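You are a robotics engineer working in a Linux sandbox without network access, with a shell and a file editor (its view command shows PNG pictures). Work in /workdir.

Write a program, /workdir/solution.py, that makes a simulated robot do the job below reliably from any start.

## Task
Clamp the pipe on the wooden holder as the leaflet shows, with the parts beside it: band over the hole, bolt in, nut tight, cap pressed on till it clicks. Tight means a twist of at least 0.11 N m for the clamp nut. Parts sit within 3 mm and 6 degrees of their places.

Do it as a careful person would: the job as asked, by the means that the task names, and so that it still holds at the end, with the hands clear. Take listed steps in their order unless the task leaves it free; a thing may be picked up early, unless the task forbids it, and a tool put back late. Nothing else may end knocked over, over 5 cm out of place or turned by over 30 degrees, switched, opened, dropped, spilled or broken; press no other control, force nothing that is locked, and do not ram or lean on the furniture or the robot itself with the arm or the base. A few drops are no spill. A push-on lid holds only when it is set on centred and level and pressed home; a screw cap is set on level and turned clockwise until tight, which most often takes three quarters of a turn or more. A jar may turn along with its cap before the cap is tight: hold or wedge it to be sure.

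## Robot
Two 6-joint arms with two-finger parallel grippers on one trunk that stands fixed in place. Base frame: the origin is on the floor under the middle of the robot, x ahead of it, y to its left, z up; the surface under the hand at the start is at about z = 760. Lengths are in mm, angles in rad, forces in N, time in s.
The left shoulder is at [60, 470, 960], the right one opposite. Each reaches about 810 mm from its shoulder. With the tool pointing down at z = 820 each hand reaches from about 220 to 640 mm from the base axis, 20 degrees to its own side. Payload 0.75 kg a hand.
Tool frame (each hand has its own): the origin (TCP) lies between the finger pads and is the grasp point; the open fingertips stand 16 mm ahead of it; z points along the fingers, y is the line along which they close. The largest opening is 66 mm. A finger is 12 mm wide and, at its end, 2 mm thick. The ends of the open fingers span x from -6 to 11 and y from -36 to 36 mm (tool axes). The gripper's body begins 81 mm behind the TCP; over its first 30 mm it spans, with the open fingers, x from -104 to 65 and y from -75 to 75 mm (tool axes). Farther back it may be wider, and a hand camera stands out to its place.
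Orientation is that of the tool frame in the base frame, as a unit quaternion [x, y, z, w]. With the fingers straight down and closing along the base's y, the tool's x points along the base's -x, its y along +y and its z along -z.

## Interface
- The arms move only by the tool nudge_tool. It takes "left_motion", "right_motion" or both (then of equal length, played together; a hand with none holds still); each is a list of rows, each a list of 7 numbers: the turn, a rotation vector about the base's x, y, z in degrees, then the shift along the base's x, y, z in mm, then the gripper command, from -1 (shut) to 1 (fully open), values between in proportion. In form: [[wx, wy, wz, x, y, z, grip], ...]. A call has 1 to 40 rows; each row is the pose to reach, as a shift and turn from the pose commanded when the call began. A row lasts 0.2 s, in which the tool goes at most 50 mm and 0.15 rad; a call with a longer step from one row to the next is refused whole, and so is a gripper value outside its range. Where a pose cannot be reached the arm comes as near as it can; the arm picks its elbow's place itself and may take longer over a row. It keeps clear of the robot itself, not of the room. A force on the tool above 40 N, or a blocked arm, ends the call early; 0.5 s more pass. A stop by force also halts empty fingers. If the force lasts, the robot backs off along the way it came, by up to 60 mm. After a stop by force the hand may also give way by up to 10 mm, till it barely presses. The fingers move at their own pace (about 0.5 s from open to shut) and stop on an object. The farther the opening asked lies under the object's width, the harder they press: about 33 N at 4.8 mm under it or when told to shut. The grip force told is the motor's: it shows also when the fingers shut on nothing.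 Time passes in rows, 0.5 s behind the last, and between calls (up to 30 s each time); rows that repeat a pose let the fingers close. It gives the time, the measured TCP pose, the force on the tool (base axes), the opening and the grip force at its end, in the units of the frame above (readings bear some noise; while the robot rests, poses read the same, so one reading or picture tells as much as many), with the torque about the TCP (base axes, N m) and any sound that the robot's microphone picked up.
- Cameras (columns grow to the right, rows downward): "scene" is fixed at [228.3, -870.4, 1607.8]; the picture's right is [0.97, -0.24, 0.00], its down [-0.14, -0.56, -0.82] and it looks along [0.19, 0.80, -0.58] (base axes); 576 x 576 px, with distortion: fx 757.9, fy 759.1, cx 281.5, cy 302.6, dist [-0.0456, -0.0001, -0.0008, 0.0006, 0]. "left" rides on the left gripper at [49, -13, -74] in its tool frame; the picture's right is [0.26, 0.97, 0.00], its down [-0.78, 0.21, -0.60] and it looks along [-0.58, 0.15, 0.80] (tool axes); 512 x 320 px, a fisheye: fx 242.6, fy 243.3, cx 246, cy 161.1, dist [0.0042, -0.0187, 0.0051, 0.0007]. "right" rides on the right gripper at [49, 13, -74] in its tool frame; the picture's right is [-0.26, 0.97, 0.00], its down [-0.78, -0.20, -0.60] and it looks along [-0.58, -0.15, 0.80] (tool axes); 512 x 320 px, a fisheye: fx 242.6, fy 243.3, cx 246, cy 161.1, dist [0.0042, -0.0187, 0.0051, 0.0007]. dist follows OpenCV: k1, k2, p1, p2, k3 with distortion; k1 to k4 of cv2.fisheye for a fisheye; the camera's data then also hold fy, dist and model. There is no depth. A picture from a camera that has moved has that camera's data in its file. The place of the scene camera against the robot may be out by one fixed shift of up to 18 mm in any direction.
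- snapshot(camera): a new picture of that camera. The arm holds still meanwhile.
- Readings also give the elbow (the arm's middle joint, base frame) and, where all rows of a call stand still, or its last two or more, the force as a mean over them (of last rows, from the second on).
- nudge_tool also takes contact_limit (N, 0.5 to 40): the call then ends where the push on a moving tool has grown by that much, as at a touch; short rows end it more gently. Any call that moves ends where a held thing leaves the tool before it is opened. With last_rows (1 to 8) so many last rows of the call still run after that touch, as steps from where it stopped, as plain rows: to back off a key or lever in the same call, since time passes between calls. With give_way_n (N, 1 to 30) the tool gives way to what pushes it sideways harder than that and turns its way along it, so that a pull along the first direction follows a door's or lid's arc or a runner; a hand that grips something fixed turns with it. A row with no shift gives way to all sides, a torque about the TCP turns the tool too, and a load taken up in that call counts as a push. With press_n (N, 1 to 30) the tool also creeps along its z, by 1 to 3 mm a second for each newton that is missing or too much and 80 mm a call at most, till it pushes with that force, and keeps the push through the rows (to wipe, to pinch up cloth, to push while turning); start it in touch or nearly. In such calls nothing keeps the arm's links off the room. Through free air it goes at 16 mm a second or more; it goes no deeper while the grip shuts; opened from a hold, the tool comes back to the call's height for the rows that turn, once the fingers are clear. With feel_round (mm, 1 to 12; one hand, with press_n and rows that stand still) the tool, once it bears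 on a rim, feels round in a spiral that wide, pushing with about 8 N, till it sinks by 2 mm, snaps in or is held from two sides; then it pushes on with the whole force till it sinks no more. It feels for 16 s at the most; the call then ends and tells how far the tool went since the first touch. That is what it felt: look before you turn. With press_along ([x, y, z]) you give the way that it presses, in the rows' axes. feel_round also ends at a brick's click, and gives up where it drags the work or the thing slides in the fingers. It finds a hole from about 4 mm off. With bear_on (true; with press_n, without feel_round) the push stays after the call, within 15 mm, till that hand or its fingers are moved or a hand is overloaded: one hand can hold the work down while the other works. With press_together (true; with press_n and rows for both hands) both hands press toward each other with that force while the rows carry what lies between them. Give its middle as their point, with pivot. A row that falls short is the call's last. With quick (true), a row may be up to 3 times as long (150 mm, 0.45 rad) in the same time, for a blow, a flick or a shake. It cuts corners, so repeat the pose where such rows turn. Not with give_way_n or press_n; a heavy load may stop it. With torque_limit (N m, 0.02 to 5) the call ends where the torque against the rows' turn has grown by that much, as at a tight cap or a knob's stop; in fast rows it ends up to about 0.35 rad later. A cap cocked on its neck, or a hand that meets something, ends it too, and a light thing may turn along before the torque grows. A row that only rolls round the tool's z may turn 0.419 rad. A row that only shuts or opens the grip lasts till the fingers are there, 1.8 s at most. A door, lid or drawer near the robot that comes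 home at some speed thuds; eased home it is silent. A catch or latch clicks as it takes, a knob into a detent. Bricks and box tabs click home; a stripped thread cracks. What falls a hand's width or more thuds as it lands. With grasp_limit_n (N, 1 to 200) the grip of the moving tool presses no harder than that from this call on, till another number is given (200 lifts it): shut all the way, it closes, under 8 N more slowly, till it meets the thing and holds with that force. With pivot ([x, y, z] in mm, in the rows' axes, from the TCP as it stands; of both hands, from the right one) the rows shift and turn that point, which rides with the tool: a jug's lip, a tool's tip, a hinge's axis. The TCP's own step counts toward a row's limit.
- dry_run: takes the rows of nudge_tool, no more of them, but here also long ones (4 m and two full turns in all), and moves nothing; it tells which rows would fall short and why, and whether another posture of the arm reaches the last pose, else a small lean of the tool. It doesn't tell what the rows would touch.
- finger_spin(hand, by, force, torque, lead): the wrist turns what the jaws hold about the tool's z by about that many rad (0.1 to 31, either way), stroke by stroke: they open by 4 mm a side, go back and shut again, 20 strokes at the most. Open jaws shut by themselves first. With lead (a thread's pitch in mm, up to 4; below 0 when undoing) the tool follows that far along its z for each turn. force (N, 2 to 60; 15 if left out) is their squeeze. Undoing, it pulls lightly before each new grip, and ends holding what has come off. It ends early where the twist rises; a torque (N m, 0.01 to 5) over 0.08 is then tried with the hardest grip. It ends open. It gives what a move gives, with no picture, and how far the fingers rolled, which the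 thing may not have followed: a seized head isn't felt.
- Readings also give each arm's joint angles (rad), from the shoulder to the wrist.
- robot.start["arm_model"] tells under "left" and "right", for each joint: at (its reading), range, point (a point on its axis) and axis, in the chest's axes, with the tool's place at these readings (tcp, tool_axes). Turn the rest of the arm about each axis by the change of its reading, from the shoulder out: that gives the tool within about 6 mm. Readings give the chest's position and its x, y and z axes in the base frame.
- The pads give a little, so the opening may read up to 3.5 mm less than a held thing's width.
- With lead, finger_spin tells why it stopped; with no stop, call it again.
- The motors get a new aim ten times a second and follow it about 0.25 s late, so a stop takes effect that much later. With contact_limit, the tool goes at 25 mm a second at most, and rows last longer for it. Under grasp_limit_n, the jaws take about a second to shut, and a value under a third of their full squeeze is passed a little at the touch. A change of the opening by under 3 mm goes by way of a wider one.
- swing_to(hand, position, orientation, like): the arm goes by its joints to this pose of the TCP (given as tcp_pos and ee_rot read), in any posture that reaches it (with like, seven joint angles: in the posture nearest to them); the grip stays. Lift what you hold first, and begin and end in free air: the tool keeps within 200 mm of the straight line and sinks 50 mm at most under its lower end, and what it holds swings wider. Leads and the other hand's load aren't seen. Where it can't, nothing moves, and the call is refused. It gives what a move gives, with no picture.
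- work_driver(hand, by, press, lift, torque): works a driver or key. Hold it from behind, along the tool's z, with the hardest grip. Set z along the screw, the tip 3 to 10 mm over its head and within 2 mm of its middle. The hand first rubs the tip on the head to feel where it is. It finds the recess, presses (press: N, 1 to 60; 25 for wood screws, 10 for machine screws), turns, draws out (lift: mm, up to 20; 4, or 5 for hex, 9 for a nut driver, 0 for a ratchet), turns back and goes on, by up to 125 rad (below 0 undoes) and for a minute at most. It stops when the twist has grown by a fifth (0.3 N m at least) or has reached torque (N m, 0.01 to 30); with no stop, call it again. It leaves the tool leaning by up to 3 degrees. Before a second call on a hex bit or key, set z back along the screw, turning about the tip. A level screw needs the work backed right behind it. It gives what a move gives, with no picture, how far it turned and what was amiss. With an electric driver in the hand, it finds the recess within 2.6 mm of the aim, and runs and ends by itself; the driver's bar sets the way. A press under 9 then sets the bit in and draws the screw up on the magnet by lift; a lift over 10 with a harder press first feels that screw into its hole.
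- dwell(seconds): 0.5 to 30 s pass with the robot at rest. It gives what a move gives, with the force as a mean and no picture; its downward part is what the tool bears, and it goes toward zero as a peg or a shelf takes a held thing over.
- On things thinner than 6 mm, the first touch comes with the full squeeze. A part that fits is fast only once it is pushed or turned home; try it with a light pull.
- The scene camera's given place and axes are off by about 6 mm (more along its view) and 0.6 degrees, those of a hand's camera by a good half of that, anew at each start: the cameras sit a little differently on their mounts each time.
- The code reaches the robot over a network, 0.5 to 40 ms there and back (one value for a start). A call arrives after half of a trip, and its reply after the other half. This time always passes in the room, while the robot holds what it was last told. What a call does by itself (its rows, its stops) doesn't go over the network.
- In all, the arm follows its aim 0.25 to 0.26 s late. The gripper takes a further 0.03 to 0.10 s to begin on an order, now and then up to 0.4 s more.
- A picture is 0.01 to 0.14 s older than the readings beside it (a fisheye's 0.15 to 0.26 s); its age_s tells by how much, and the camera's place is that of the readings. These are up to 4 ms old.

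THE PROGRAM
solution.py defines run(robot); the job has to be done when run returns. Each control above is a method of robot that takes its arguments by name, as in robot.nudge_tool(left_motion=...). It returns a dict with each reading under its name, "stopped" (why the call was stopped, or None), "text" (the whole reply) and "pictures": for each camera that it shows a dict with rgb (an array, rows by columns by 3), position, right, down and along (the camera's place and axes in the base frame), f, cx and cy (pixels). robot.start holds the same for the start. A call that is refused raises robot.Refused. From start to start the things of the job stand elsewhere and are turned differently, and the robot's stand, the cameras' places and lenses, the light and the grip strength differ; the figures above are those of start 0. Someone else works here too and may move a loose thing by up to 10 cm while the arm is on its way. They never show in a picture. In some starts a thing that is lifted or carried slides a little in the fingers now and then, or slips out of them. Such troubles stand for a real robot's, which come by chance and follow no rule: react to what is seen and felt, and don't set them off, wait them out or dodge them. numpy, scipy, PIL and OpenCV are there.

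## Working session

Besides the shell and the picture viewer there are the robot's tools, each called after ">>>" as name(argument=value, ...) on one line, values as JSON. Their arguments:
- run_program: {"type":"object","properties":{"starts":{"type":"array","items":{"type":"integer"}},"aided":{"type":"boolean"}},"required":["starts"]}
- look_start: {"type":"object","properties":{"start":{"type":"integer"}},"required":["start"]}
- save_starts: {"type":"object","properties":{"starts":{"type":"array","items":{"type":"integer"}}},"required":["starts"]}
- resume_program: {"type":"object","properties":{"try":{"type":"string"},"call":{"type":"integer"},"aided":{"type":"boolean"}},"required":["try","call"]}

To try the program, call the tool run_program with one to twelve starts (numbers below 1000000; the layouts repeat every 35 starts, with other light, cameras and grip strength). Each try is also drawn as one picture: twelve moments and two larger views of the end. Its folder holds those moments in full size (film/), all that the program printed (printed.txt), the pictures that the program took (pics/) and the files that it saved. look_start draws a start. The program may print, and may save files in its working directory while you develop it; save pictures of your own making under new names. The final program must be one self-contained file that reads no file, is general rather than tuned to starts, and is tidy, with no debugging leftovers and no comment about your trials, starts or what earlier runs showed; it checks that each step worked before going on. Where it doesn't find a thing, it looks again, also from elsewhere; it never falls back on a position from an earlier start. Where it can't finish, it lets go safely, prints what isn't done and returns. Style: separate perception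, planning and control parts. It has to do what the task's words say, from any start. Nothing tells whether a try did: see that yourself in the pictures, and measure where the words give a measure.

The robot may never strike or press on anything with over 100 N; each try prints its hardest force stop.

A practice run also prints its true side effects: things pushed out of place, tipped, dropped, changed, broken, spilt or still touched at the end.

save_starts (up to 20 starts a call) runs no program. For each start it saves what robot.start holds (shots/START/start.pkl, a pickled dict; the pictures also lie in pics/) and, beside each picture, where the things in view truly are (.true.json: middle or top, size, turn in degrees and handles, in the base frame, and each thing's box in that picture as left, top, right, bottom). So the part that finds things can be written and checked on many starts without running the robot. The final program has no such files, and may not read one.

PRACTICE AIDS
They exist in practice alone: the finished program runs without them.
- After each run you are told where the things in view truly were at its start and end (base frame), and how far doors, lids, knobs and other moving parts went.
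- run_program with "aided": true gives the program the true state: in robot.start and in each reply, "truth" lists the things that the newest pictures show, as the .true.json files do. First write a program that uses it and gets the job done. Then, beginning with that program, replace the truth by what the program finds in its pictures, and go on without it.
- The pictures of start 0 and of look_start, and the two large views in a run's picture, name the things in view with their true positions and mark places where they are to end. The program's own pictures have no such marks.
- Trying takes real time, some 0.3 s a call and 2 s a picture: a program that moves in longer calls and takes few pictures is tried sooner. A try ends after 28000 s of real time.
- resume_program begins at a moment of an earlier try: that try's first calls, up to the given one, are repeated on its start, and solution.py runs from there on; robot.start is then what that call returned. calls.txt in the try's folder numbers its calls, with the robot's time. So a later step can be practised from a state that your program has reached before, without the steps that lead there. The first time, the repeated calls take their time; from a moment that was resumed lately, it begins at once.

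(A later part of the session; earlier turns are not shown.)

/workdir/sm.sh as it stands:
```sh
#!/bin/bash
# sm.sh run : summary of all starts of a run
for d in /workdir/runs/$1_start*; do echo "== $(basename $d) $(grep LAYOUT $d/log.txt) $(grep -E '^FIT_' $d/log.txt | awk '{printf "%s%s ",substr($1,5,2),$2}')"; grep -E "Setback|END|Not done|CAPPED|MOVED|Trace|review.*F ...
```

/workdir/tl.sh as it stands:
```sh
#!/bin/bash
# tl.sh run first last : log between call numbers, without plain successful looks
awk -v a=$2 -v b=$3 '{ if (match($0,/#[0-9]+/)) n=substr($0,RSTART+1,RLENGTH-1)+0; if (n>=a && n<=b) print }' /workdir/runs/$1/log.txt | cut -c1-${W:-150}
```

>>> run_program(starts=[35,38,39,44,45,49], aided=true)

```text
start 35: the program ran to its end; ended at 2996 s after 1150 calls; force stops 0; side effects: none; picture: runs/026_start35/film.png
truly, at the start (base frame, mm): steel band clamp middle [640.0, -91.0, 773.0], turned -96.0 degrees; short carriage bolt middle [359.0, 30.0, 775.0], turned -17.0 degrees; clamp nut middle [435.0, 17.0, 764.0], turned 83.0 degrees; white end cap middle [399.0, -59.0, 773.0], turned -124.0 degrees; tall socket middle [406.0, 157.0, 792.0], turned -107.0 degrees; clamp leaflet middle [693.0, 138.0, 854.0], turned -77.0 degrees
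truly, at the end (base frame, mm): steel band clamp middle [500.0, 111.0, 810.0], turned -90.0 degrees; short carriage bolt middle [482.0, 111.0, 813.0], turned -5.0 degrees; clamp nut middle [482.0, 111.0, 821.0], turned 171.0 degrees; white end cap middle [379.0, -46.0, 773.0], turned -141.0 degrees; tall socket middle [406.0, 157.0, 792.0], turned -107.0 degrees; clamp leaflet middle [693.0, 138.0, 854.0], turned -77.0 degrees
truly, parts that move: spare repair clamp sprung half turns from 0 (shut) to 60 (open) degrees: 16.4 at the start, 16.4 to 16.4 on the way, 16.4 at the end; hose connector release collar slides from 0 (shut) to 4 (open) mm: -0 at the start, -0 to -0 on the way, -0 at the end; blue bleed cock turns from 0 (shut) to 90 (open) degrees: 0 at the start, 0 to 0 on the way, 0 at the end; red supply valve lever turns from 0 (shut) to 90 (open) degrees: 0 at the start, 0 to 0 on the way, 0 at the end

start 38: the program ran to its end; ended at 1201 s after 424 calls; force stops 0; side effects: none; picture: runs/026_start38/film.png
truly, at the start (base frame, mm): steel band clamp middle [550.0, -48.0, 773.0], turned -96.0 degrees; short carriage bolt middle [443.0, -62.0, 775.0], turned 81.0 degrees; clamp nut middle [437.0, 184.0, 764.0], turned -159.0 degrees; white end cap middle [498.0, -138.0, 773.0], turned 119.0 degrees; tall socket middle [373.0, 174.0, 792.0], turned -74.0 degrees; clamp leaflet middle [707.0, 116.0, 854.0], turned -80.0 degrees; spare repair clamp sprung half middle [426.0, -581.0, 990.0], turned to 16.4 degrees (shut 0.0, open 60.0)
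truly, at the end (base frame, mm): steel band clamp middle [362.0, 8.0, 773.0], turned -29.0 degrees; short carriage bolt middle [443.0, -62.0, 775.0], turned 81.0 degrees; clamp nut middle [437.0, 184.0, 764.0], turned -159.0 degrees; white end cap middle [498.0, -138.0, 773.0], turned 119.0 degrees; spare repair clamp sprung half middle [426.0, -581.0, 990.0], turned to 16.4 degrees (shut 0.0, open 60.0); spare repair clamp middle [420.0, -582.0, 965.0], turned -80.0 degrees; tall socket middle [373.0, 174.0, 792.0], turned -74.0 degrees; steel parts dish middle [620.0, -590.0, 981.0], turned -90.0 degrees
truly, parts that move: spare repair clamp sprung half turns from 0 (shut) to 60 (open) degrees: 16.4 at the start, 16.4 to 16.4 on the way, 16.4 at the end; hose connector release collar slides from 0 (shut) to 4 (open) mm: -0 at the start, -0 to -0 on the way, -0 at the end

start 39: the program ran to its end; ended at 914 s after 451 calls; force stops 0; side effects: none; picture: runs/026_start39/film.png
truly, at the start (base frame, mm): steel band clamp middle [592.0, -29.0, 773.0], turned -84.0 degrees; short carriage bolt middle [436.0, 192.0, 775.0], turned 98.0 degrees; clamp nut middle [488.0, 263.0, 764.0], turned 39.0 degrees; white end cap middle [515.0, -24.0, 773.0], turned 130.0 degrees; 3/8 inch hex nut middle [438.0, -594.0, 968.0], turned 120.0 degrees; carriage bolt middle [440.0, -597.0, 968.0], turned 120.0 degrees; top tool cabinet drawer middle [456.0, -720.0, 872.0], slid to 0.0 (shut 0.0, open 375.0); small 7/16 inch socket middle [550.0, -630.0, 974.0], turned -90.0 degrees; sanding block middle [430.0, -810.0, 975.0], turned -82.0 degrees; large 3/4 inch socket middle [550.0, -690.0, 974.0], turned -50.0 degrees; spare repair clamp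 middle [470.0, -482.0, 965.0], turned -80.0 degrees; second tool cabinet drawer middle [456.0, -720.0, 779.0], slid to 0.0 (shut 0.0, open 375.0); tall socket middle [449.0, 315.0, 792.0], turned -108.0 degrees; marker pen middle [420.0, -950.0, 969.0], turned -20.0 degrees; third tool cabinet drawer middle [456.0, -720.0, 685.0], slid to 0.0 (shut 0.0, open 375.0); torch middle [580.0, -880.0, 982.0], turned -105.0 degrees
truly, at the end (base frame, mm): steel band clamp middle [550.0, 209.0, 810.0], turned -90.0 degrees; short carriage bolt middle [532.0, 210.0, 813.0], turned -5.0 degrees; clamp nut middle [532.0, 210.0, 821.0], turned 91.0 degrees; white end cap middle [566.0, 136.0, 810.0], turned 0.0 degrees; spare repair clamp sprung half middle [476.0, -481.0, 990.0], turned to 16.4 degrees (shut 0.0, open 60.0); spare repair clamp middle [470.0, -482.0, 965.0], turned -80.0 degrees; tall socket middle [449.0, 315.0, 792.0], turned -108.0 degrees; carriage bolt middle [440.0, -597.0, 968.0], turned 120.0 degrees; 3/8 inch hex nut middle [438.0, -594.0, 968.0], turned 120.0 degrees; small 7/16 inch socket middle [550.0, -630.0, 974.0], turned -90.0 degrees; steel parts dish middle [670.0, -490.0, 981.0], turned -90.0 degrees
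truly, parts that move: top tool cabinet drawer slides from 0 (shut) to 375 (open) mm: 0 at the start, 0 to 0 on the way, 0 at the end; second tool cabinet drawer slides from 0 (shut) to 375 (open) mm: 0 at the start, 0 to 0 on the way, 0 at the end; third tool cabinet drawer slides from 0 (shut) to 375 (open) mm: 0 at the start, 0 to 0 on the way, 0 at the end; spare repair clamp sprung half turns from 0 (shut) to 60 (open) degrees: 16.4 at the start, 16.4 to 16.4 on the way, 16.4 at the end; hose connector release collar slides from 0 (shut) to 4 (open) mm: -0 at the start, -0 to -0 on the way, -0 at the end

start 44: the program ran to its end; ended at 1938 s after 1150 calls; force stops 1, the hardest at 40 N; side effects: qc cap is still touched; picture: runs/026_start44/film.png
truly, at the start (base frame, mm): steel band clamp middle [552.0, -46.0, 773.0], turned -70.0 degrees; short carriage bolt middle [446.0, -15.0, 775.0], turned 129.0 degrees; clamp nut middle [431.0, 134.0, 764.0], turned 159.0 degrees; white end cap middle [480.0, -223.0, 773.0], turned 1.0 degrees; tall socket middle [445.0, 232.0, 792.0], turned -117.0 degrees; clamp leaflet middle [675.0, 219.0, 854.0], turned -68.0 degrees; spare repair clamp sprung half middle [426.0, -581.0, 990.0], turned to 16.4 degrees (shut 0.0, open 60.0); spare repair clamp middle [420.0, -582.0, 965.0], turned -80.0 degrees
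truly, at the end (base frame, mm): steel band clamp middle [500.0, 109.0, 810.0], turned -90.0 degrees; short carriage bolt middle [482.0, 109.0, 813.0], turned 83.0 degrees; clamp nut middle [482.0, 109.0, 821.0], turned 24.0 degrees; white end cap middle [369.0, 80.0, 777.0], turned 59.0 degrees; tall socket middle [445.0, 232.0, 792.0], turned -117.0 degrees; spare repair clamp sprung half middle [426.0, -581.0, 990.0], turned to 16.4 degrees (shut 0.0, open 60.0); spare repair clamp middle [420.0, -582.0, 965.0], turned -80.0 degrees; clamp leaflet middle [675.0, 219.0, 854.0], turned -68.0 degrees; steel parts dish middle [620.0, -590.0, 981.0], turned -90.0 degrees
truly, parts that move: spare repair clamp sprung half turns from 0 (shut) to 60 (open) degrees: 16.4 at the start, 16.4 to 16.4 on the way, 16.4 at the end

start 45: the program ran to its end; ended at 979 s after 478 calls; force stops 0; side effects: none; picture: runs/026_start45/film.png
truly, at the start (base frame, mm): steel band clamp middle [555.0, -91.0, 773.0], turned -90.0 degrees; short carriage bolt middle [358.0, 3.0, 775.0], turned 172.0 degrees; clamp nut middle [397.0, -84.0, 764.0], turned 75.0 degrees; white end cap middle [485.0, -202.0, 773.0], turned 112.0 degrees; tall socket middle [378.0, 130.0, 792.0], turned -122.0 degrees; spare repair clamp sprung half middle [426.0, -581.0, 990.0], turned to 16.4 degrees (shut 0.0, open 60.0); spare repair clamp middle [420.0, -582.0, 965.0], turned -80.0 degrees
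truly, at the end (base frame, mm): steel band clamp middle [500.0, 109.0, 810.0], turned -90.0 degrees; short carriage bolt middle [482.0, 109.0, 813.0], turned 174.0 degrees; clamp nut middle [482.0, 109.0, 821.0], turned 53.0 degrees; white end cap middle [516.0, 36.0, 810.0], turned -180.0 degrees; spare repair clamp sprung half middle [426.0, -581.0, 990.0], turned to 16.4 degrees (shut 0.0, open 60.0); spare repair clamp middle [420.0, -582.0, 965.0], turned -80.0 degrees; tall socket middle [378.0, 130.0, 792.0], turned -122.0 degrees; steel parts dish middle [620.0, -590.0, 981.0], turned -90.0 degrees
truly, parts that move: spare repair clamp sprung half turns from 0 (shut) to 60 (open) degrees: 16.4 at the start, 16.4 to 16.4 on the way, 16.4 at the end; hose connector release collar slides from 0 (shut) to 4 (open) mm: -0 at the start, -0 to -0 on the way, -0 at the end; blue bleed cock turns from 0 (shut) to 90 (open) degrees: 0 at the start, 0 to 0 on the way, 0 at the end

start 49: the program ran to its end; ended at 810 s after 384 calls; force stops 0; side effects: none; picture: runs/026_start49/film.png
truly, at the start (base frame, mm): steel band clamp middle [536.0, 40.0, 773.0], turned -109.0 degrees; short carriage bolt middle [394.0, 89.0, 775.0], turned -3.0 degrees; clamp nut middle [390.0, 134.0, 764.0], turned 102.0 degrees; white end cap middle [365.0, -20.0, 773.0], turned 133.0 degrees; tall socket middle [441.0, 305.0, 792.0], turned -94.0 degrees; spare repair clamp sprung half middle [426.0, -481.0, 990.0], turned to 16.4 degrees (shut 0.0, open 60.0); spare repair clamp middle [420.0, -482.0, 965.0], turned -80.0 degrees
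truly, at the end (base frame, mm): steel band clamp middle [500.0, 210.0, 810.0], turned -90.0 degrees; short carriage bolt middle [482.0, 210.0, 813.0], turned -6.0 degrees; clamp nut middle [482.0, 210.0, 821.0], turned 110.0 degrees; white end cap middle [516.0, 136.0, 810.0], turned 180.0 degrees; spare repair clamp sprung half middle [426.0, -481.0, 990.0], turned to 16.4 degrees (shut 0.0, open 60.0); spare repair clamp middle [420.0, -482.0, 965.0], turned -80.0 degrees; tall socket middle [441.0, 305.0, 792.0], turned -94.0 degrees; small 7/16 inch socket middle [500.0, -630.0, 974.0], turned -90.0 degrees; steel parts dish middle [620.0, -490.0, 981.0], turned -90.0 degrees; large 3/4 inch socket middle [500.0, -690.0, 974.0], turned -50.0 degrees; clamp leaflet middle [665.0, 277.0, 854.0], turned -78.0 degrees; top tool cabinet drawer middle [406.0, -720.0, 872.0], slid to 0.0 (shut 0.0, open 375.0)
truly, parts that move: spare repair clamp sprung half turns from 0 (shut) to 60 (open) degrees: 16.4 at the start, 16.4 to 16.4 on the way, 16.4 at the end; top tool cabinet drawer slides from 0 (shut) to 375 (open) mm: 0 at the start, 0 to 0 on the way, 0 at the end; blue bleed cock turns from 0 (shut) to 90 (open) degrees: 0 at the start, 0 to 0 on the way, 0 at the end; hose connector release collar slides from 0 (shut) to 4 (open) mm: -0 at the start, -0 to -0 on the way, -0 at the end
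```

```bash
cd /workdir && W=150 ./sm.sh 026
```

```text
== 026_start35 LAYOUT 0 [517.3, 109.7] BA#78 BO#152 NU#235 NU#568 CA#748 CA#892 
  MOVED nut [435.0, 17.0, 764.0] -> [420.0, -70.0, 764.0] 80.0 0 at #354
Setback: the nut did not catch the thread.
  #748 review {'band': np.True_, 'bolt': np.True_, 'nut': np.False_}
Setback: the cap was not found.
  #892 review {'band': np.True_, 'bolt': np.False_, 'nut': np.False_, 'cap': np.False_}
CAPPED
END calls 1150 wall 3718 cpu 299 mem 278 {'nudge_tool': (769, 2902), 'snapshot': (381, 516)}
== 026_start38 LAYOUT 3 [517.3, 109.7] BA#33 BA#154 BA#244 BA#334 
Setback: the band was not found.
Setback: the band was not found.
Setback: the band was not found.
Setback: the band was not found.
Not done: band, bolt, nut, cap.
END calls 424 wall 1439 cpu 137 mem 191 {'nudge_tool': (266, 1049), 'snapshot': (158, 251)}
== 026_start39 LAYOUT 4 [567.3, 209.7] BA#56 BO#130 NU#209 CA#372 
END calls 451 wall 1426 cpu 88 mem 215 {'nudge_tool': (310, 1106), 'snapshot': (141, 227)}
== 026_start44 LAYOUT 9 [517.3, 109.7] BA#31 BO#102 NU#178 CA#386 CA#467 CA#531 CA#626 CA#744 CA#847 CA#937 CA#1038 CA#1126 
  #386 review {'band': np.True_, 'bolt': np.True_, 'nut': np.False_}
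Setback: the cap did not go onto the pipe.
  #512 nudge_tool: stopped in row 4 (right hand): the force on the tool passed its limit at 40 N (the readings are from after the stop); the commanded
Setback: the cap ran into something.
Setback: the cap did not go onto the pipe.
Setback: the cap did not go onto the pipe.
  #744 review {'band': np.True_, 'bolt': np.True_, 'nut': np.False_}
Setback: the cap did not go onto the pipe.
Setback: the cap did not go onto the pipe.
Setback: the cap did not go onto the pipe.
  #1038 review {'band': np.True_, 'bolt': np.True_, 'nut': np.False_}
Setback: the cap did not go onto the pipe.
CAPPED
END calls 1150 wall 3075 cpu 248 mem 195 {'nudge_tool': (767, 2312), 'snapshot': (383, 515)}
== 026_start45 LAYOUT 10 [517.3, 109.7] BA#55 BA#81 BO#169 NU#249 CA#424 
Setback: the band slipped out of the fingers.
  #81 review {'band': np.False_}
END calls 478 wall 1474 cpu 100 mem 225 {'nudge_tool': (325, 1135), 'snapshot': (153, 237)}
== 026_start49 LAYOUT 14 [517.3, 209.7] BA#57 BO#102 NU#179 CA#320 
  #320 review {'band': np.True_, 'bolt': np.True_, 'nut': np.False_}
END calls 384 wall 1275 cpu 84 mem 226 {'nudge_tool': (250, 974), 'snapshot': (134, 213)}
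```

```bash
cd /workdir && W=170 ./tl.sh 026_start38 0 160 | head -90
```

```text
LAYOUT 3 [517.3, 109.7]
LOOK_ROUND  #0 t0
  #0 l holder ok 0.52 n339 d13.2/1 
  #0 l leaflet ok 0.57 n81 d3.0/1 (188.8 4.2 -0.0) t0 y10 E(-0.9 -2.0 -0.0) T t0 y10
  #3 l holder ok 0.48 n342 d9.2/0 
  #3 l leaflet ok 0.56 n44 d0.9/0 (189.7 5.0 0.1) t0 y10 E(0.0 -1.2 0.1) T t0 y10
  #5 l holder ok 0.50 n375 d2.8/0 
  #5 l leaflet ok 0.53 n44 d0.5/0 (190.1 5.7 0.2) t0 y10 E(0.4 -0.6 0.2) T t0 y10
  #8 r holder ok 0.42 n478 d13.9/3 
  #8 r leaflet ok 0.55 n50 d2.3/1 (189.8 5.9 0.4) t0 y10 E(0.1 -0.4 0.4) T t0 y10
  #10 r holder ok 0.48 n338 d2.6/0 
  #10 r leaflet ok 0.40 n47 d0.2/0 (189.8 5.9 0.5) t0 y10 E(0.1 -0.4 0.5) T t0 y10
SEARCH  #10 t46
  #18 r holder ok 0.44 n129 d5.4/1 
  #24 r holder NO 0.00 n0 d0.0/0 
  #27 l holder ok 0.54 n158 d3.4/0 
  #33 find band 0.70 ('(49 -160 16)', 'T', '(33 -158 13)') n8
  #33 find cap 0.68 ('(-19 -248 1)', 'T', '(-19 -248 13)') n8
  #33 find socket 0.63 ('(-143 65 0)', 'T', '(-144 64 32)') n8
  #33 find bolt 0.70 ('(-74 -173 0)', 'T', '(-74 -172 15)') n8
  #33 find nut 0.62 ('(-80 75 0)', 'T', '(-80 74 4)') n8
FIT_BAND  #33 t163
INSPECT band #33 t163
  #36 r band ok 0.40 n240 d2.0/1 (48.9 -160.0 15.6) r-10.6 y-7 E(0.6 -0.5 -0.4) T t11 y-6
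  #36 plan band ('right', 14, '(-149 -91 16)')
PICK right band #36 t185
  #39 r band ok 0.42 n195 d1.4/1 (48.6 -159.8 15.6) r-10.7 y-7 E(0.3 -0.2 -0.4) T t11 y-6
  #41 r band ok 0.38 n177 d0.6/0 (48.5 -159.8 15.6) r-10.8 y-7 E(0.2 -0.2 -0.4) T t11 y-6
  #44 r band ok 0.37 n160 d0.9/0 (48.5 -160.0 15.6) r-10.9 y-7 E(0.2 -1.2 -0.5) T t11 y-7
  #45 settle r True n1 q2 1.04 (0.3 0.9 1.5)(-0.1 -0.1 0.4) F(-1 -1 -2)
  #46 step r (0.5 -0.6 0.1)(-0.1 -0.1 -0.1) F(-3 -4 3) tip(46.9 -182.7 10.8)
  #50 settle r True n4 q2 1.04 (0.1 -0.9 1.3)(-0.2 -0.1 0.0) F(2 2 -2)
  #51 set_gap r 31.5 f 23.5
  #53 r band ok 0.32 n134 d2.5/2 (46.6 -159.7 49.2) r-10.5 y-9 E(-0.6 -0.7 -0.7) T t10 y-8 slip(-2 0 1 1 0 -2)
PUT_DOWN right #53 t216
  #55 r band ok 0.36 n129 d0.4/1 (-150.2 -90.8 38.4) r-5.1 y60 E(1.2 -0.7 -0.5) T t10 y60 slip(-1 -0 1 1 1 -1)
  #56 line r (-0.8 0.3 -0.7)(-0.2 -0.1 0.5) F(1 2 1) tip(-128.5 -101.3 17.5)
  #57 line r (1.6 0.7 3.2)(0.2 -0.5 0.2) F(-8 -10 4) tip(-126.9 -100.5 12.5)
  #58 line r (1.0 0.7 3.1)(0.3 -0.4 0.3) F(-3 -3 3) tip(-125.9 -99.7 12.5)
  #59 line r (0.2 0.2 2.9)(0.1 -0.1 0.2) F(-8 -10 2) tip(-125.8 -99.6 12.4)
INSPECT band #62 t238
  #65 l band ok 0.29 n210 d3.7/2 (-146.7 -87.1 15.8) r-5.1 y62 E(1.2 0.7 -0.2) T t11 y61
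SEARCH  #65 t253
  #73 r holder ok 0.40 n397 d2.6/0 
  #81 find band 0.67 ('(-147 -88 16)', 'T', '(-155 -102 13)') n6
INSPECT band #81 t309
  #84 l band ok 0.28 n210 d2.7/0 (-146.6 -86.4 15.9) r-5.2 y62 E(1.4 1.4 -0.1) T t11 y61
SEARCH  #84 t324
  #99 find band 0.65 ('(-147 -87 16)', 'T', '(-155 -102 13)') n6
INSPECT band #99 t372
  #102 l band ok 0.28 n212 d1.9/1 (-146.9 -86.5 16.3) r-5.3 y62 E(1.0 1.4 0.3) T t11 y61
SEARCH  #102 t385
  #117 find band 0.66 ('(-147 -88 16)', 'T', '(-155 -102 13)') n6
INSPECT band #117 t432
  #120 l band ok 0.26 n206 d1.8/0 (-147.8 -87.6 16.2) r-5.3 y62 E(0.2 0.1 0.2) T t11 y61
SEARCH  #120 t445
  #135 find band 0.67 ('(-147 -88 16)', 'T', '(-155 -102 13)') n6
INSPECT band #135 t495
  #138 l band ok 0.29 n212 d1.5/1 (-147.1 -86.8 16.1) r-5.2 y62 E(0.8 1.0 0.1) T t11 y61
SEARCH  #138 t510
  #153 find band 0.67 ('(-147 -87 16)', 'T', '(-155 -102 13)') n6
Setback: the band was not found.
FREE_HANDS  #153 t559
TAKE_STOCK band #154 t566
  #154 review {}
FIT_BAND  #154 t566
INSPECT band #154 t566
  #156 l band ok 0.29 n209 d1.6/0 (-147.4 -86.3 16.2) r-5.2 y62 E(0.6 1.5 0.3) T t11 y61
SEARCH  #156 t574
```

```bash
cd /workdir && SC=1.5 COLS=2 ./py show.py runs/026_start38 65,36 && W=170 ./tl.sh 026_start35 235 400 | grep -v "holder ok" | head -120
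```

```text
  #235 l band ok 0.32 n206 d0.7/1 (0.1 -1.3 49.4) r-2.4 y0 E(1.4 -0.7 -1.3) T t0 y0
  #235 l bolt ok 0.24 n48 d0.5/0 (-33.8 -1.2 37.9) t0 y-0 E(1.5 -0.4 -0.1) T t0 y1
  #235 review {'band': np.True_, 'bolt': np.True_}
FIT_NUT  #235 t776
INSPECT nut #235 t776
  #237 l nut NO 0.10 n68 d0.0/0 (-158.8 -79.4 0.4) t0 y28 E(-76.5 13.3 0.6) T t0 y173
SEARCH  #237 t782
  #244 r holder NO 0.30 n330 d0.0/0 
  #252 find nut 0.39 ('(-74 -94 8)', 'T', '(-82 -93 4)') n6
  #258 find nut 0.41 ('(-82 -94 8)', 'T', '(-82 -93 4)') n8
  #275 find nut 0.47 ('(21 -4 25)', 'T', '(-82 -93 4)') n8
  #298 r holder NO 0.00 n0 d0.0/0 
  #298 find nut 0.45 ('(-202 -90 8)', 'T', '(-82 -93 4)') n8
  #320 r holder NO 0.00 n0 d0.0/0 
  #322 find nut 0.39 ('(-201 -237 8)', 'T', '(-82 -93 4)') n17
  #346 r holder NO 0.46 n8 d0.0/0 
  #353 find nut 0.45 ('(-81 -94 0)', 'T', '(-82 -93 4)') n29
INSPECT nut #353 t1177
  MOVED nut [435.0, 17.0, 764.0] -> [420.0, -70.0, 764.0] 80.0 0 at #354
  #355 l nut NO 0.07 n60 d0.0/0 (-81.0 -94.0 0.4) t0 y-34 E(17.3 92.7 0.6) T t0 y169
SEARCH  #355 t1188
  #367 find nut 0.61 ('(-97 -189 1)', 'T', '(-98 -188 4)') n5
INSPECT nut #367 t1223
  #370 r nut ok 0.41 n68 d0.6/6 (-97.8 -188.4 0.7) t0 y-15 E(0.5 -0.7 0.9) T t0 y168
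  #372 r nut ok 0.50 n68 d0.5/2 (-97.5 -188.4 0.7) t0 y-6 E(0.8 -0.7 0.9) T t0 y168
  #372 plan nut ('right', 0, '(-180 -120 1)')
PICK right nut #372 t1238
  #375 r nut ok 0.43 n68 d0.5/1 (-97.4 -188.4 0.7) t0 y-6 E(0.9 -0.7 0.9) T t0 y168
  #377 r nut ok 0.39 n68 d0.4/1 (-97.3 -188.3 0.7) t0 y-7 E(1.0 -0.6 0.9) T t0 y168
  #380 r nut ok 0.42 n68 d0.4/1 (-97.2 -188.3 0.7) t0 y-8 E(1.1 -0.6 0.8) T t0 y168
  #381 settle r True n1 q2 1.18 (-0.5 0.1 -0.9)(0.2 0.0 0.5) F(-7 -7 1)
  #382 step r (-0.2 0.4 -2.5)(0.2 0.0 0.3) F(-1 -1 1) tip(-95.0 -188.2 1.0)
  #383 settle r True n1 q2 1.17 (-0.1 0.5 0.3)(0.0 0.2 0.3) F(-5 -4 -1)
  #384 set_gap r 13.7 f 33.3
  #386 r nut ok 0.41 n35 d0.7/2 (-95.3 -186.0 37.8) t1 y-6 E(1.0 -0.2 0.9) T t1 y174 slip(0 0 0 -1 -1 2)
PUT_DOWN right #386 t1262
  #388 r nut ok 0.37 n35 d0.2/1 (-179.1 -119.4 25.3) t0 y-0 E(1.2 -0.7 1.5) T t1 y180 slip(0 0 0 -1 -1 2)
  #389 line r (0.2 -0.6 -1.3)(0.0 0.1 -0.0) F(0 1 3) tip(-177.9 -120.2 8.0)
  #390 line r (0.4 0.3 2.6)(0.2 -0.1 0.3) F(-2 -3 8) tip(-177.4 -119.9 2.9)
  #391 line r (0.3 0.8 2.4)(0.2 -0.1 0.3) F(2 4 -1) tip(-177.1 -119.1 2.8)
  #392 line r (-0.1 0.9 2.6)(0.3 0.1 0.4) F(2 4 -1) tip(-177.2 -118.2 3.0)
INSPECT nut #395 t1280
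  #398 r nut ok 0.47 n68 d0.6/3 (-179.8 -118.1 0.6) t0 y-8 E(1.5 -0.4 0.8) T t0 y180
  #400 r nut ok 0.45 n68 d0.1/2 (-179.8 -118.1 0.7) t0 y3 E(1.5 -0.4 0.8) T t0 y180
  #400 plan nut ('left', 0, False)
PICK left nut #400 t1290
```

View /workdir/tmp/a.png

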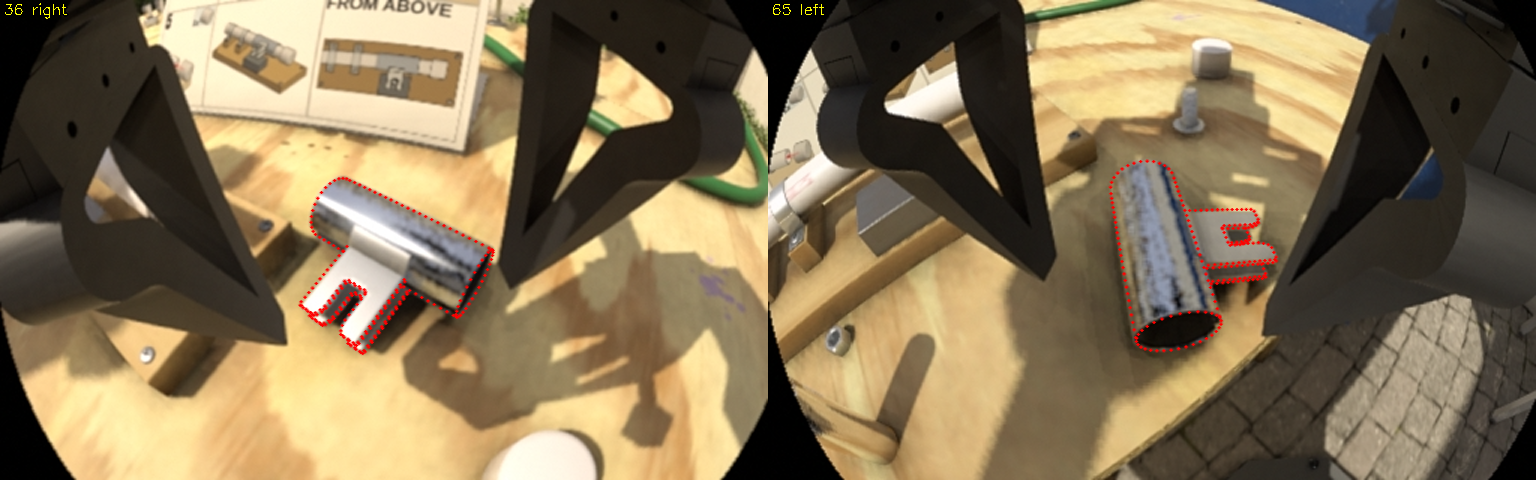

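```bash
cd /workdir && W=150 ./tl.sh 026_start35 0 80 | grep -E "find|SEARCH"; W=170 ./tl.sh 026_start35 401 470 | grep -v "holder ok" | head -100
```

```text
SEARCH  #10 t47
  #32 find band 0.67 ('(139 -201 15)', 'T', '(123 -201 13)') n8
  #32 find cap 0.39 ('(-218 -64 1)', 'T', '(-118 -169 13)') n8
  #32 find socket 0.58 ('(-111 47 0)', 'T', '(-111 47 32)') n8
  #32 find bolt 0.55 ('(-157 -81 0)', 'T', '(-158 -80 15)') n8
  #32 find nut 0.43 ('(-156 -83 0)', 'T', '(-82 -93 4)') n8
  #55 find cap 0.33 ('(133 -238 0)', 'T', '(-118 -169 13)') n17
  #55 find nut 0.50 ('(-159 -79 0)', 'T', '(-82 -93 4)') n17
  #78 find cap 0.39 ('(-119 -171 1)', 'T', '(-118 -169 13)') n26
  #404 l nut ok 0.46 n68 d1.2/0 (-180.0 -117.6 0.6) t0 y-57 E(1.3 0.1 0.8) T t0 y180
  #406 l nut ok 0.47 n68 d0.4/0 (-179.9 -117.6 0.6) t0 y-57 E(1.4 0.1 0.8) T t0 y180
  #409 l nut ok 0.43 n68 d0.4/1 (-179.9 -117.6 0.7) t0 y-58 E(1.4 0.1 0.8) T t0 y180
  #410 step l (-0.9 -0.1 0.1)(0.1 0.1 -0.4) F(-4 5 2) tip(-179.5 -119.8 3.6)
  #412 settle l True n2 q2 1.03 (-0.4 -0.6 1.1)(-0.1 -0.0 -0.2) F(0 2 -1)
  #413 set_gap l 13.1 f 33.4
  #415 l nut ok 0.36 n34 d1.0/1 (-180.4 -118.4 36.2) t0 y-58 E(0.9 0.2 0.4) T t0 y182 slip(1 -1 0 0 0 -0)
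START_NUT  #415 t1323
  #417 l band ok 0.37 n144 d0.4/1 (0.0 -0.6 49.3) r-0.9 y0 E(1.3 0.0 -1.0) T t0 y0
  #417 l nut NO 0.20 n34 d0.0/0 (-32.8 -0.1 93.7) t0 y-15 E(2.5 0.7 -0.2) T t1 y225 slip(1 -1 0 -0 0 -0)
  #417 l nut ok 0.35 n33 d5.5/22 (-27.4 0.3 92.7) t22 y-15 E(6.3 1.0 -1.5) T t1 y225 slip(6 1 -1 7 -20 -0)
  #420 line l (-21.6 15.1 -7.8)(0.7 0.7 0.1) F(-11 9 1) tip(-56.7 15.0 75.5)
  #421 l band ok 0.36 n25 d0.8/0 (0.1 -1.3 49.4) r-0.2 y-0 E(1.4 -0.6 -0.7) T t0 y0
  #422 r band ok 0.32 n211 d0.3/2 (0.1 -1.5 49.3) r1.7 y-0 E(1.4 -0.8 -0.2) T t0 y0
  #421 l nut ok 0.34 n32 d0.8/2 (-56.2 14.6 71.1) t2 y-14 E(4.0 -0.8 -2.8) T t21 y225 slip(5 -1 -1 1 -22 -0)
  #422 r nut NO 0.18 n36 d0.0/0 (-56.2 14.6 71.1) t2 y-14 E(4.0 -0.8 -2.8) T t21 y225 slip(5 -1 -1 1 -22 -0)
  #429 settle l False n7 q2 0.43 (-39.2 30.0 -42.7)(5.0 4.4 0.1) F(-3 2 -1)
  #430 l band ok 0.50 n21 d0.8/0 (-0.1 -1.0 49.3) r0.0 y0 E(1.2 -0.3 -0.7) T t0 y0
  #431 r band ok 0.32 n211 d0.2/1 (-0.1 -1.0 49.3) r1.3 y0 E(1.2 -0.3 -0.3) T t0 y0
  #430 l nut ok 0.30 n31 d0.7/1 (-74.7 29.9 31.0) t8 y-16 E(3.0 0.1 -2.8) T t28 y224 slip(5 -0 -1 1 -22 -1)
  #431 r nut ok 0.25 n33 d1.4/1 (-74.7 29.7 32.4) t8 y-15 E(2.9 0.0 -1.5) T t28 y224 slip(4 -1 -0 1 -21 -1)
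  #438 settle l False n7 q2 0.43 (-40.6 30.6 -45.7)(6.1 5.0 -0.2) F(11 -9 1)
  #440 step l (-41.3 29.8 -38.1)(5.8 4.9 -0.6) F(-4 2 12) tip(-75.7 29.1 28.9)
  #441 roll 60 True q5 0.658 lag 7 M 0.11 gap 13.1 tip(-73.7 34.0 31.5) F(-11 9 1)
  #442 step l (1.9 -1.2 2.7)(-0.6 -0.3 -0.2) F(13 -10 -4) tip(-71.7 32.8 41.3)
  #443 l band ok 0.36 n49 d0.4/1 (-0.1 -1.9 49.3) r-1.3 y-0 E(1.2 -1.1 -1.1) T t0 y0
  #444 r band ok 0.31 n210 d0.7/2 (-0.2 -1.2 49.2) r0.7 y-0 E(1.1 -0.4 -0.6) T t0 y0
  #443 l nut NO 0.24 n31 d0.0/0 (-73.8 32.5 37.8) t23 y-74 E(0.9 -1.0 -1.4) T t28 y162 slip(4 -1 -0 0 -21 -1)
  #444 r nut NO 0.23 n66 d0.0/0 (-73.8 32.5 37.8) t23 y-74 E(0.9 -1.0 -1.4) T t28 y162 slip(4 -1 -0 0 -21 -1)
  #445 line l (-23.6 18.3 -2.7)(-0.0 0.4 -0.4) F(-8 4 -2) tip(-58.1 17.6 82.5)
  #446 line l (-24.4 19.4 -9.6)(0.3 0.5 0.1) F(-12 8 -0) tip(-58.9 18.7 72.6)
  #447 l band ok 0.33 n35 d0.5/0 (0.1 -1.3 49.4) r2.0 y-0 E(1.4 -0.6 -0.1) T t0 y0
  #448 r band ok 0.34 n211 d0.2/0 (0.1 -1.5 49.3) r2.2 y0 E(1.4 -0.8 -0.0) T t0 y0
  #447 l nut ok 0.34 n32 d0.2/1 (-58.7 18.1 68.7) t1 y-15 E(3.6 -1.2 -3.1) T t22 y225 slip(4 -1 -0 0 -22 -2)
  #448 r nut NO 0.14 n33 d0.0/0 (-58.7 18.1 68.7) t1 y-15 E(3.6 -1.2 -3.1) T t22 y225 slip(4 -1 -0 0 -22 -2)
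  #455 settle l False n7 q2 0.43 (-36.8 27.5 -43.1)(4.3 4.0 0.3) F(-3 3 -1)
  #456 l band ok 0.49 n26 d0.6/1 (-0.1 -1.0 49.3) r0.6 y0 E(1.2 -0.3 -0.6) T t0 y0
  #457 r band ok 0.32 n211 d0.1/0 (-0.0 -1.1 49.3) r1.0 y0 E(1.3 -0.4 -0.4) T t0 y0
  #456 l nut ok 0.33 n31 d0.1/1 (-71.7 26.9 31.2) t6 y-15 E(2.9 -0.7 -1.7) T t27 y226 slip(4 -1 -0 0 -22 -2)
  #457 r nut NO 0.25 n31 d0.0/0 (-71.7 26.9 31.2) t6 y-15 E(2.9 -0.7 -1.7) T t27 y226 slip(4 -1 -0 0 -22 -2)
  #464 settle l False n7 q2 0.42 (-43.9 31.1 -45.6)(5.8 5.7 -0.1) F(-12 8 2)
  #466 step l (-44.9 31.1 -39.6)(5.7 5.5 -0.4) F(2 -2 14) tip(-79.4 30.4 27.7)
  #467 roll 60 True q5 0.618 lag 8 M 0.13 gap 13.1 tip(-76.7 34.1 30.5) F(8 -5 2)
  #468 step l (0.2 -0.8 1.4)(-0.5 0.0 -0.4) F(-4 2 -3) tip(-76.6 33.3 39.0)
  #469 l band ok 0.33 n52 d0.3/1 (-0.1 -2.1 49.3) r-0.8 y-0 E(1.2 -1.4 -0.9) T t0 y0
  #470 r band ok 0.31 n211 d0.6/2 (-0.1 -1.6 49.2) r0.7 y-0 E(1.2 -0.9 -0.6) T t0 y0
  #469 l nut NO 0.25 n31 d0.0/0 (-78.0 33.2 35.7) t24 y-73 E(1.8 -1.3 -1.5) T t29 y164 slip(4 -1 -1 0 -22 -2)
  #470 r nut NO 0.20 n68 d0.0/0 (-78.0 33.2 35.7) t24 y-73 E(1.8 -1.3 -1.5) T t29 y164 slip(4 -1 -1 0 -22 -2)
```

```bash
cd /workdir && W=150 ./tl.sh 026_start35 748 900 | grep -v "holder ok" | head -50
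```

```text
  #748 l band ok 0.32 n188 d0.5/1 (0.1 0.3 49.4) r-3.1 y0 E(1.4 -1.1 -1.5) T t0 y0
  #748 l bolt ok 0.19 n27 d0.2/0 (-34.0 0.4 38.0) t0 y-0 E(1.3 -0.8 -0.0) T t0 y-5
  #748 l nut ok 0.15 n68 d0.6/1 (-33.4 0.2 63.3) t0 y19 E(1.9 -1.1 6.4) T t0 y261
  #748 review {'band': np.True_, 'bolt': np.True_, 'nut': np.False_}
FIT_CAP  #748 t2365
SEARCH  #748 t2365
  #771 r holder NO 0.00 n0 d0.0/0 
  #771 find cap 0.54 ('(-137 -157 1)', 'T', '(-138 -156 13)') n8
INSPECT cap #771 t2456
  #773 r cap NO 0.23 n65 d0.0/0 (-136.8 -157.1 1.0) t0 y5 E(1.5 -1.4 1.5) T t0 y-141
SEARCH  #773 t2465
  #779 r holder NO 0.32 n324 d0.0/0 
  #788 find cap 0.44 ('(-239 -87 17)', 'T', '(-138 -156 13)') n6
  #796 find cap 0.45 ('(-137 -157 1)', 'T', '(-138 -156 13)') n9
  #812 find cap 0.48 ('(9 -81 18)', 'T', '(-138 -156 13)') n8
  #835 r holder NO 0.00 n0 d0.0/0 
  #835 find cap 0.45 ('(-227 -61 18)', 'T', '(-138 -156 13)') n8
  #861 find cap 0.36 ('(-138 -157 1)', 'T', '(-138 -156 13)') n17
  #875 r holder NO 0.51 n6 d0.0/0 
  #885 find cap 0.42 ('(-137 -157 1)', 'T', '(-138 -156 13)') n26
Setback: the cap was not found.
FREE_HANDS  #885 t2851
TAKE_STOCK cap #886 t2863
  #888 l band ok 0.40 n180 d0.5/1 (0.1 0.7 49.3) r-0.8 y0 E(1.4 -0.6 -0.9) T t0 y0
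  #888 l bolt NO 0.19 n19 d0.0/0 (-34.8 0.7 38.0) t0 y0 E(0.5 -0.6 0.0) T t0 y-5
  #888 l nut ok 0.20 n68 d0.5/2 (-34.1 1.0 56.7) t0 y22 E(1.2 -0.3 -0.1) T t0 y261
  #888 l cap NO 0.10 n68 d0.0/0 (-0.0 -58.7 50.0) t90 y-0 E(138.3 83.5 37.0) T t0 y-141
  #890 l band ok 0.42 n182 d0.7/0 (0.1 1.1 49.3) r-0.1 y-0 E(1.4 -0.2 -0.7) T t0 y0
  #890 l bolt ok 0.27 n30 d0.2/0 (-34.0 1.1 37.9) t0 y-0 E(1.2 -0.2 -0.1) T t0 y-5
  #890 l nut ok 0.20 n68 d0.4/3 (-34.6 0.9 57.2) t0 y13 E(0.8 -0.4 0.3) T t0 y261
  #890 l cap NO 0.05 n50 d0.0/0 (0.0 -72.7 50.0) t90 y-0 E(138.3 69.5 37.0) T t0 y-141
  #892 l band ok 0.32 n187 d0.5/0 (0.1 0.4 49.4) r-2.5 y0 E(1.4 -1.0 -1.3) T t0 y0
  #892 l bolt ok 0.16 n27 d0.2/0 (-33.9 0.5 38.0) t0 y-0 E(1.4 -0.7 -0.0) T t0 y-5
  #892 l nut ok 0.16 n68 d0.6/3 (-33.2 0.5 63.2) t0 y17 E(2.1 -0.8 6.3) T t0 y261
  #892 l cap NO 0.10 n68 d0.0/0 (0.0 -74.7 50.0) t90 y-0 E(138.3 67.5 37.0) T t0 y-141
  #892 review {'band': np.True_, 'bolt': np.False_, 'nut': np.False_, 'cap': np.False_}
FIT_CAP  #892 t2883
SEARCH  #892 t2883
```

```bash
cd /workdir && SC=1.3 COLS=2 ./py show.py runs/026_start35 773,417,237,22,24,28
```

```text
(no output)
```

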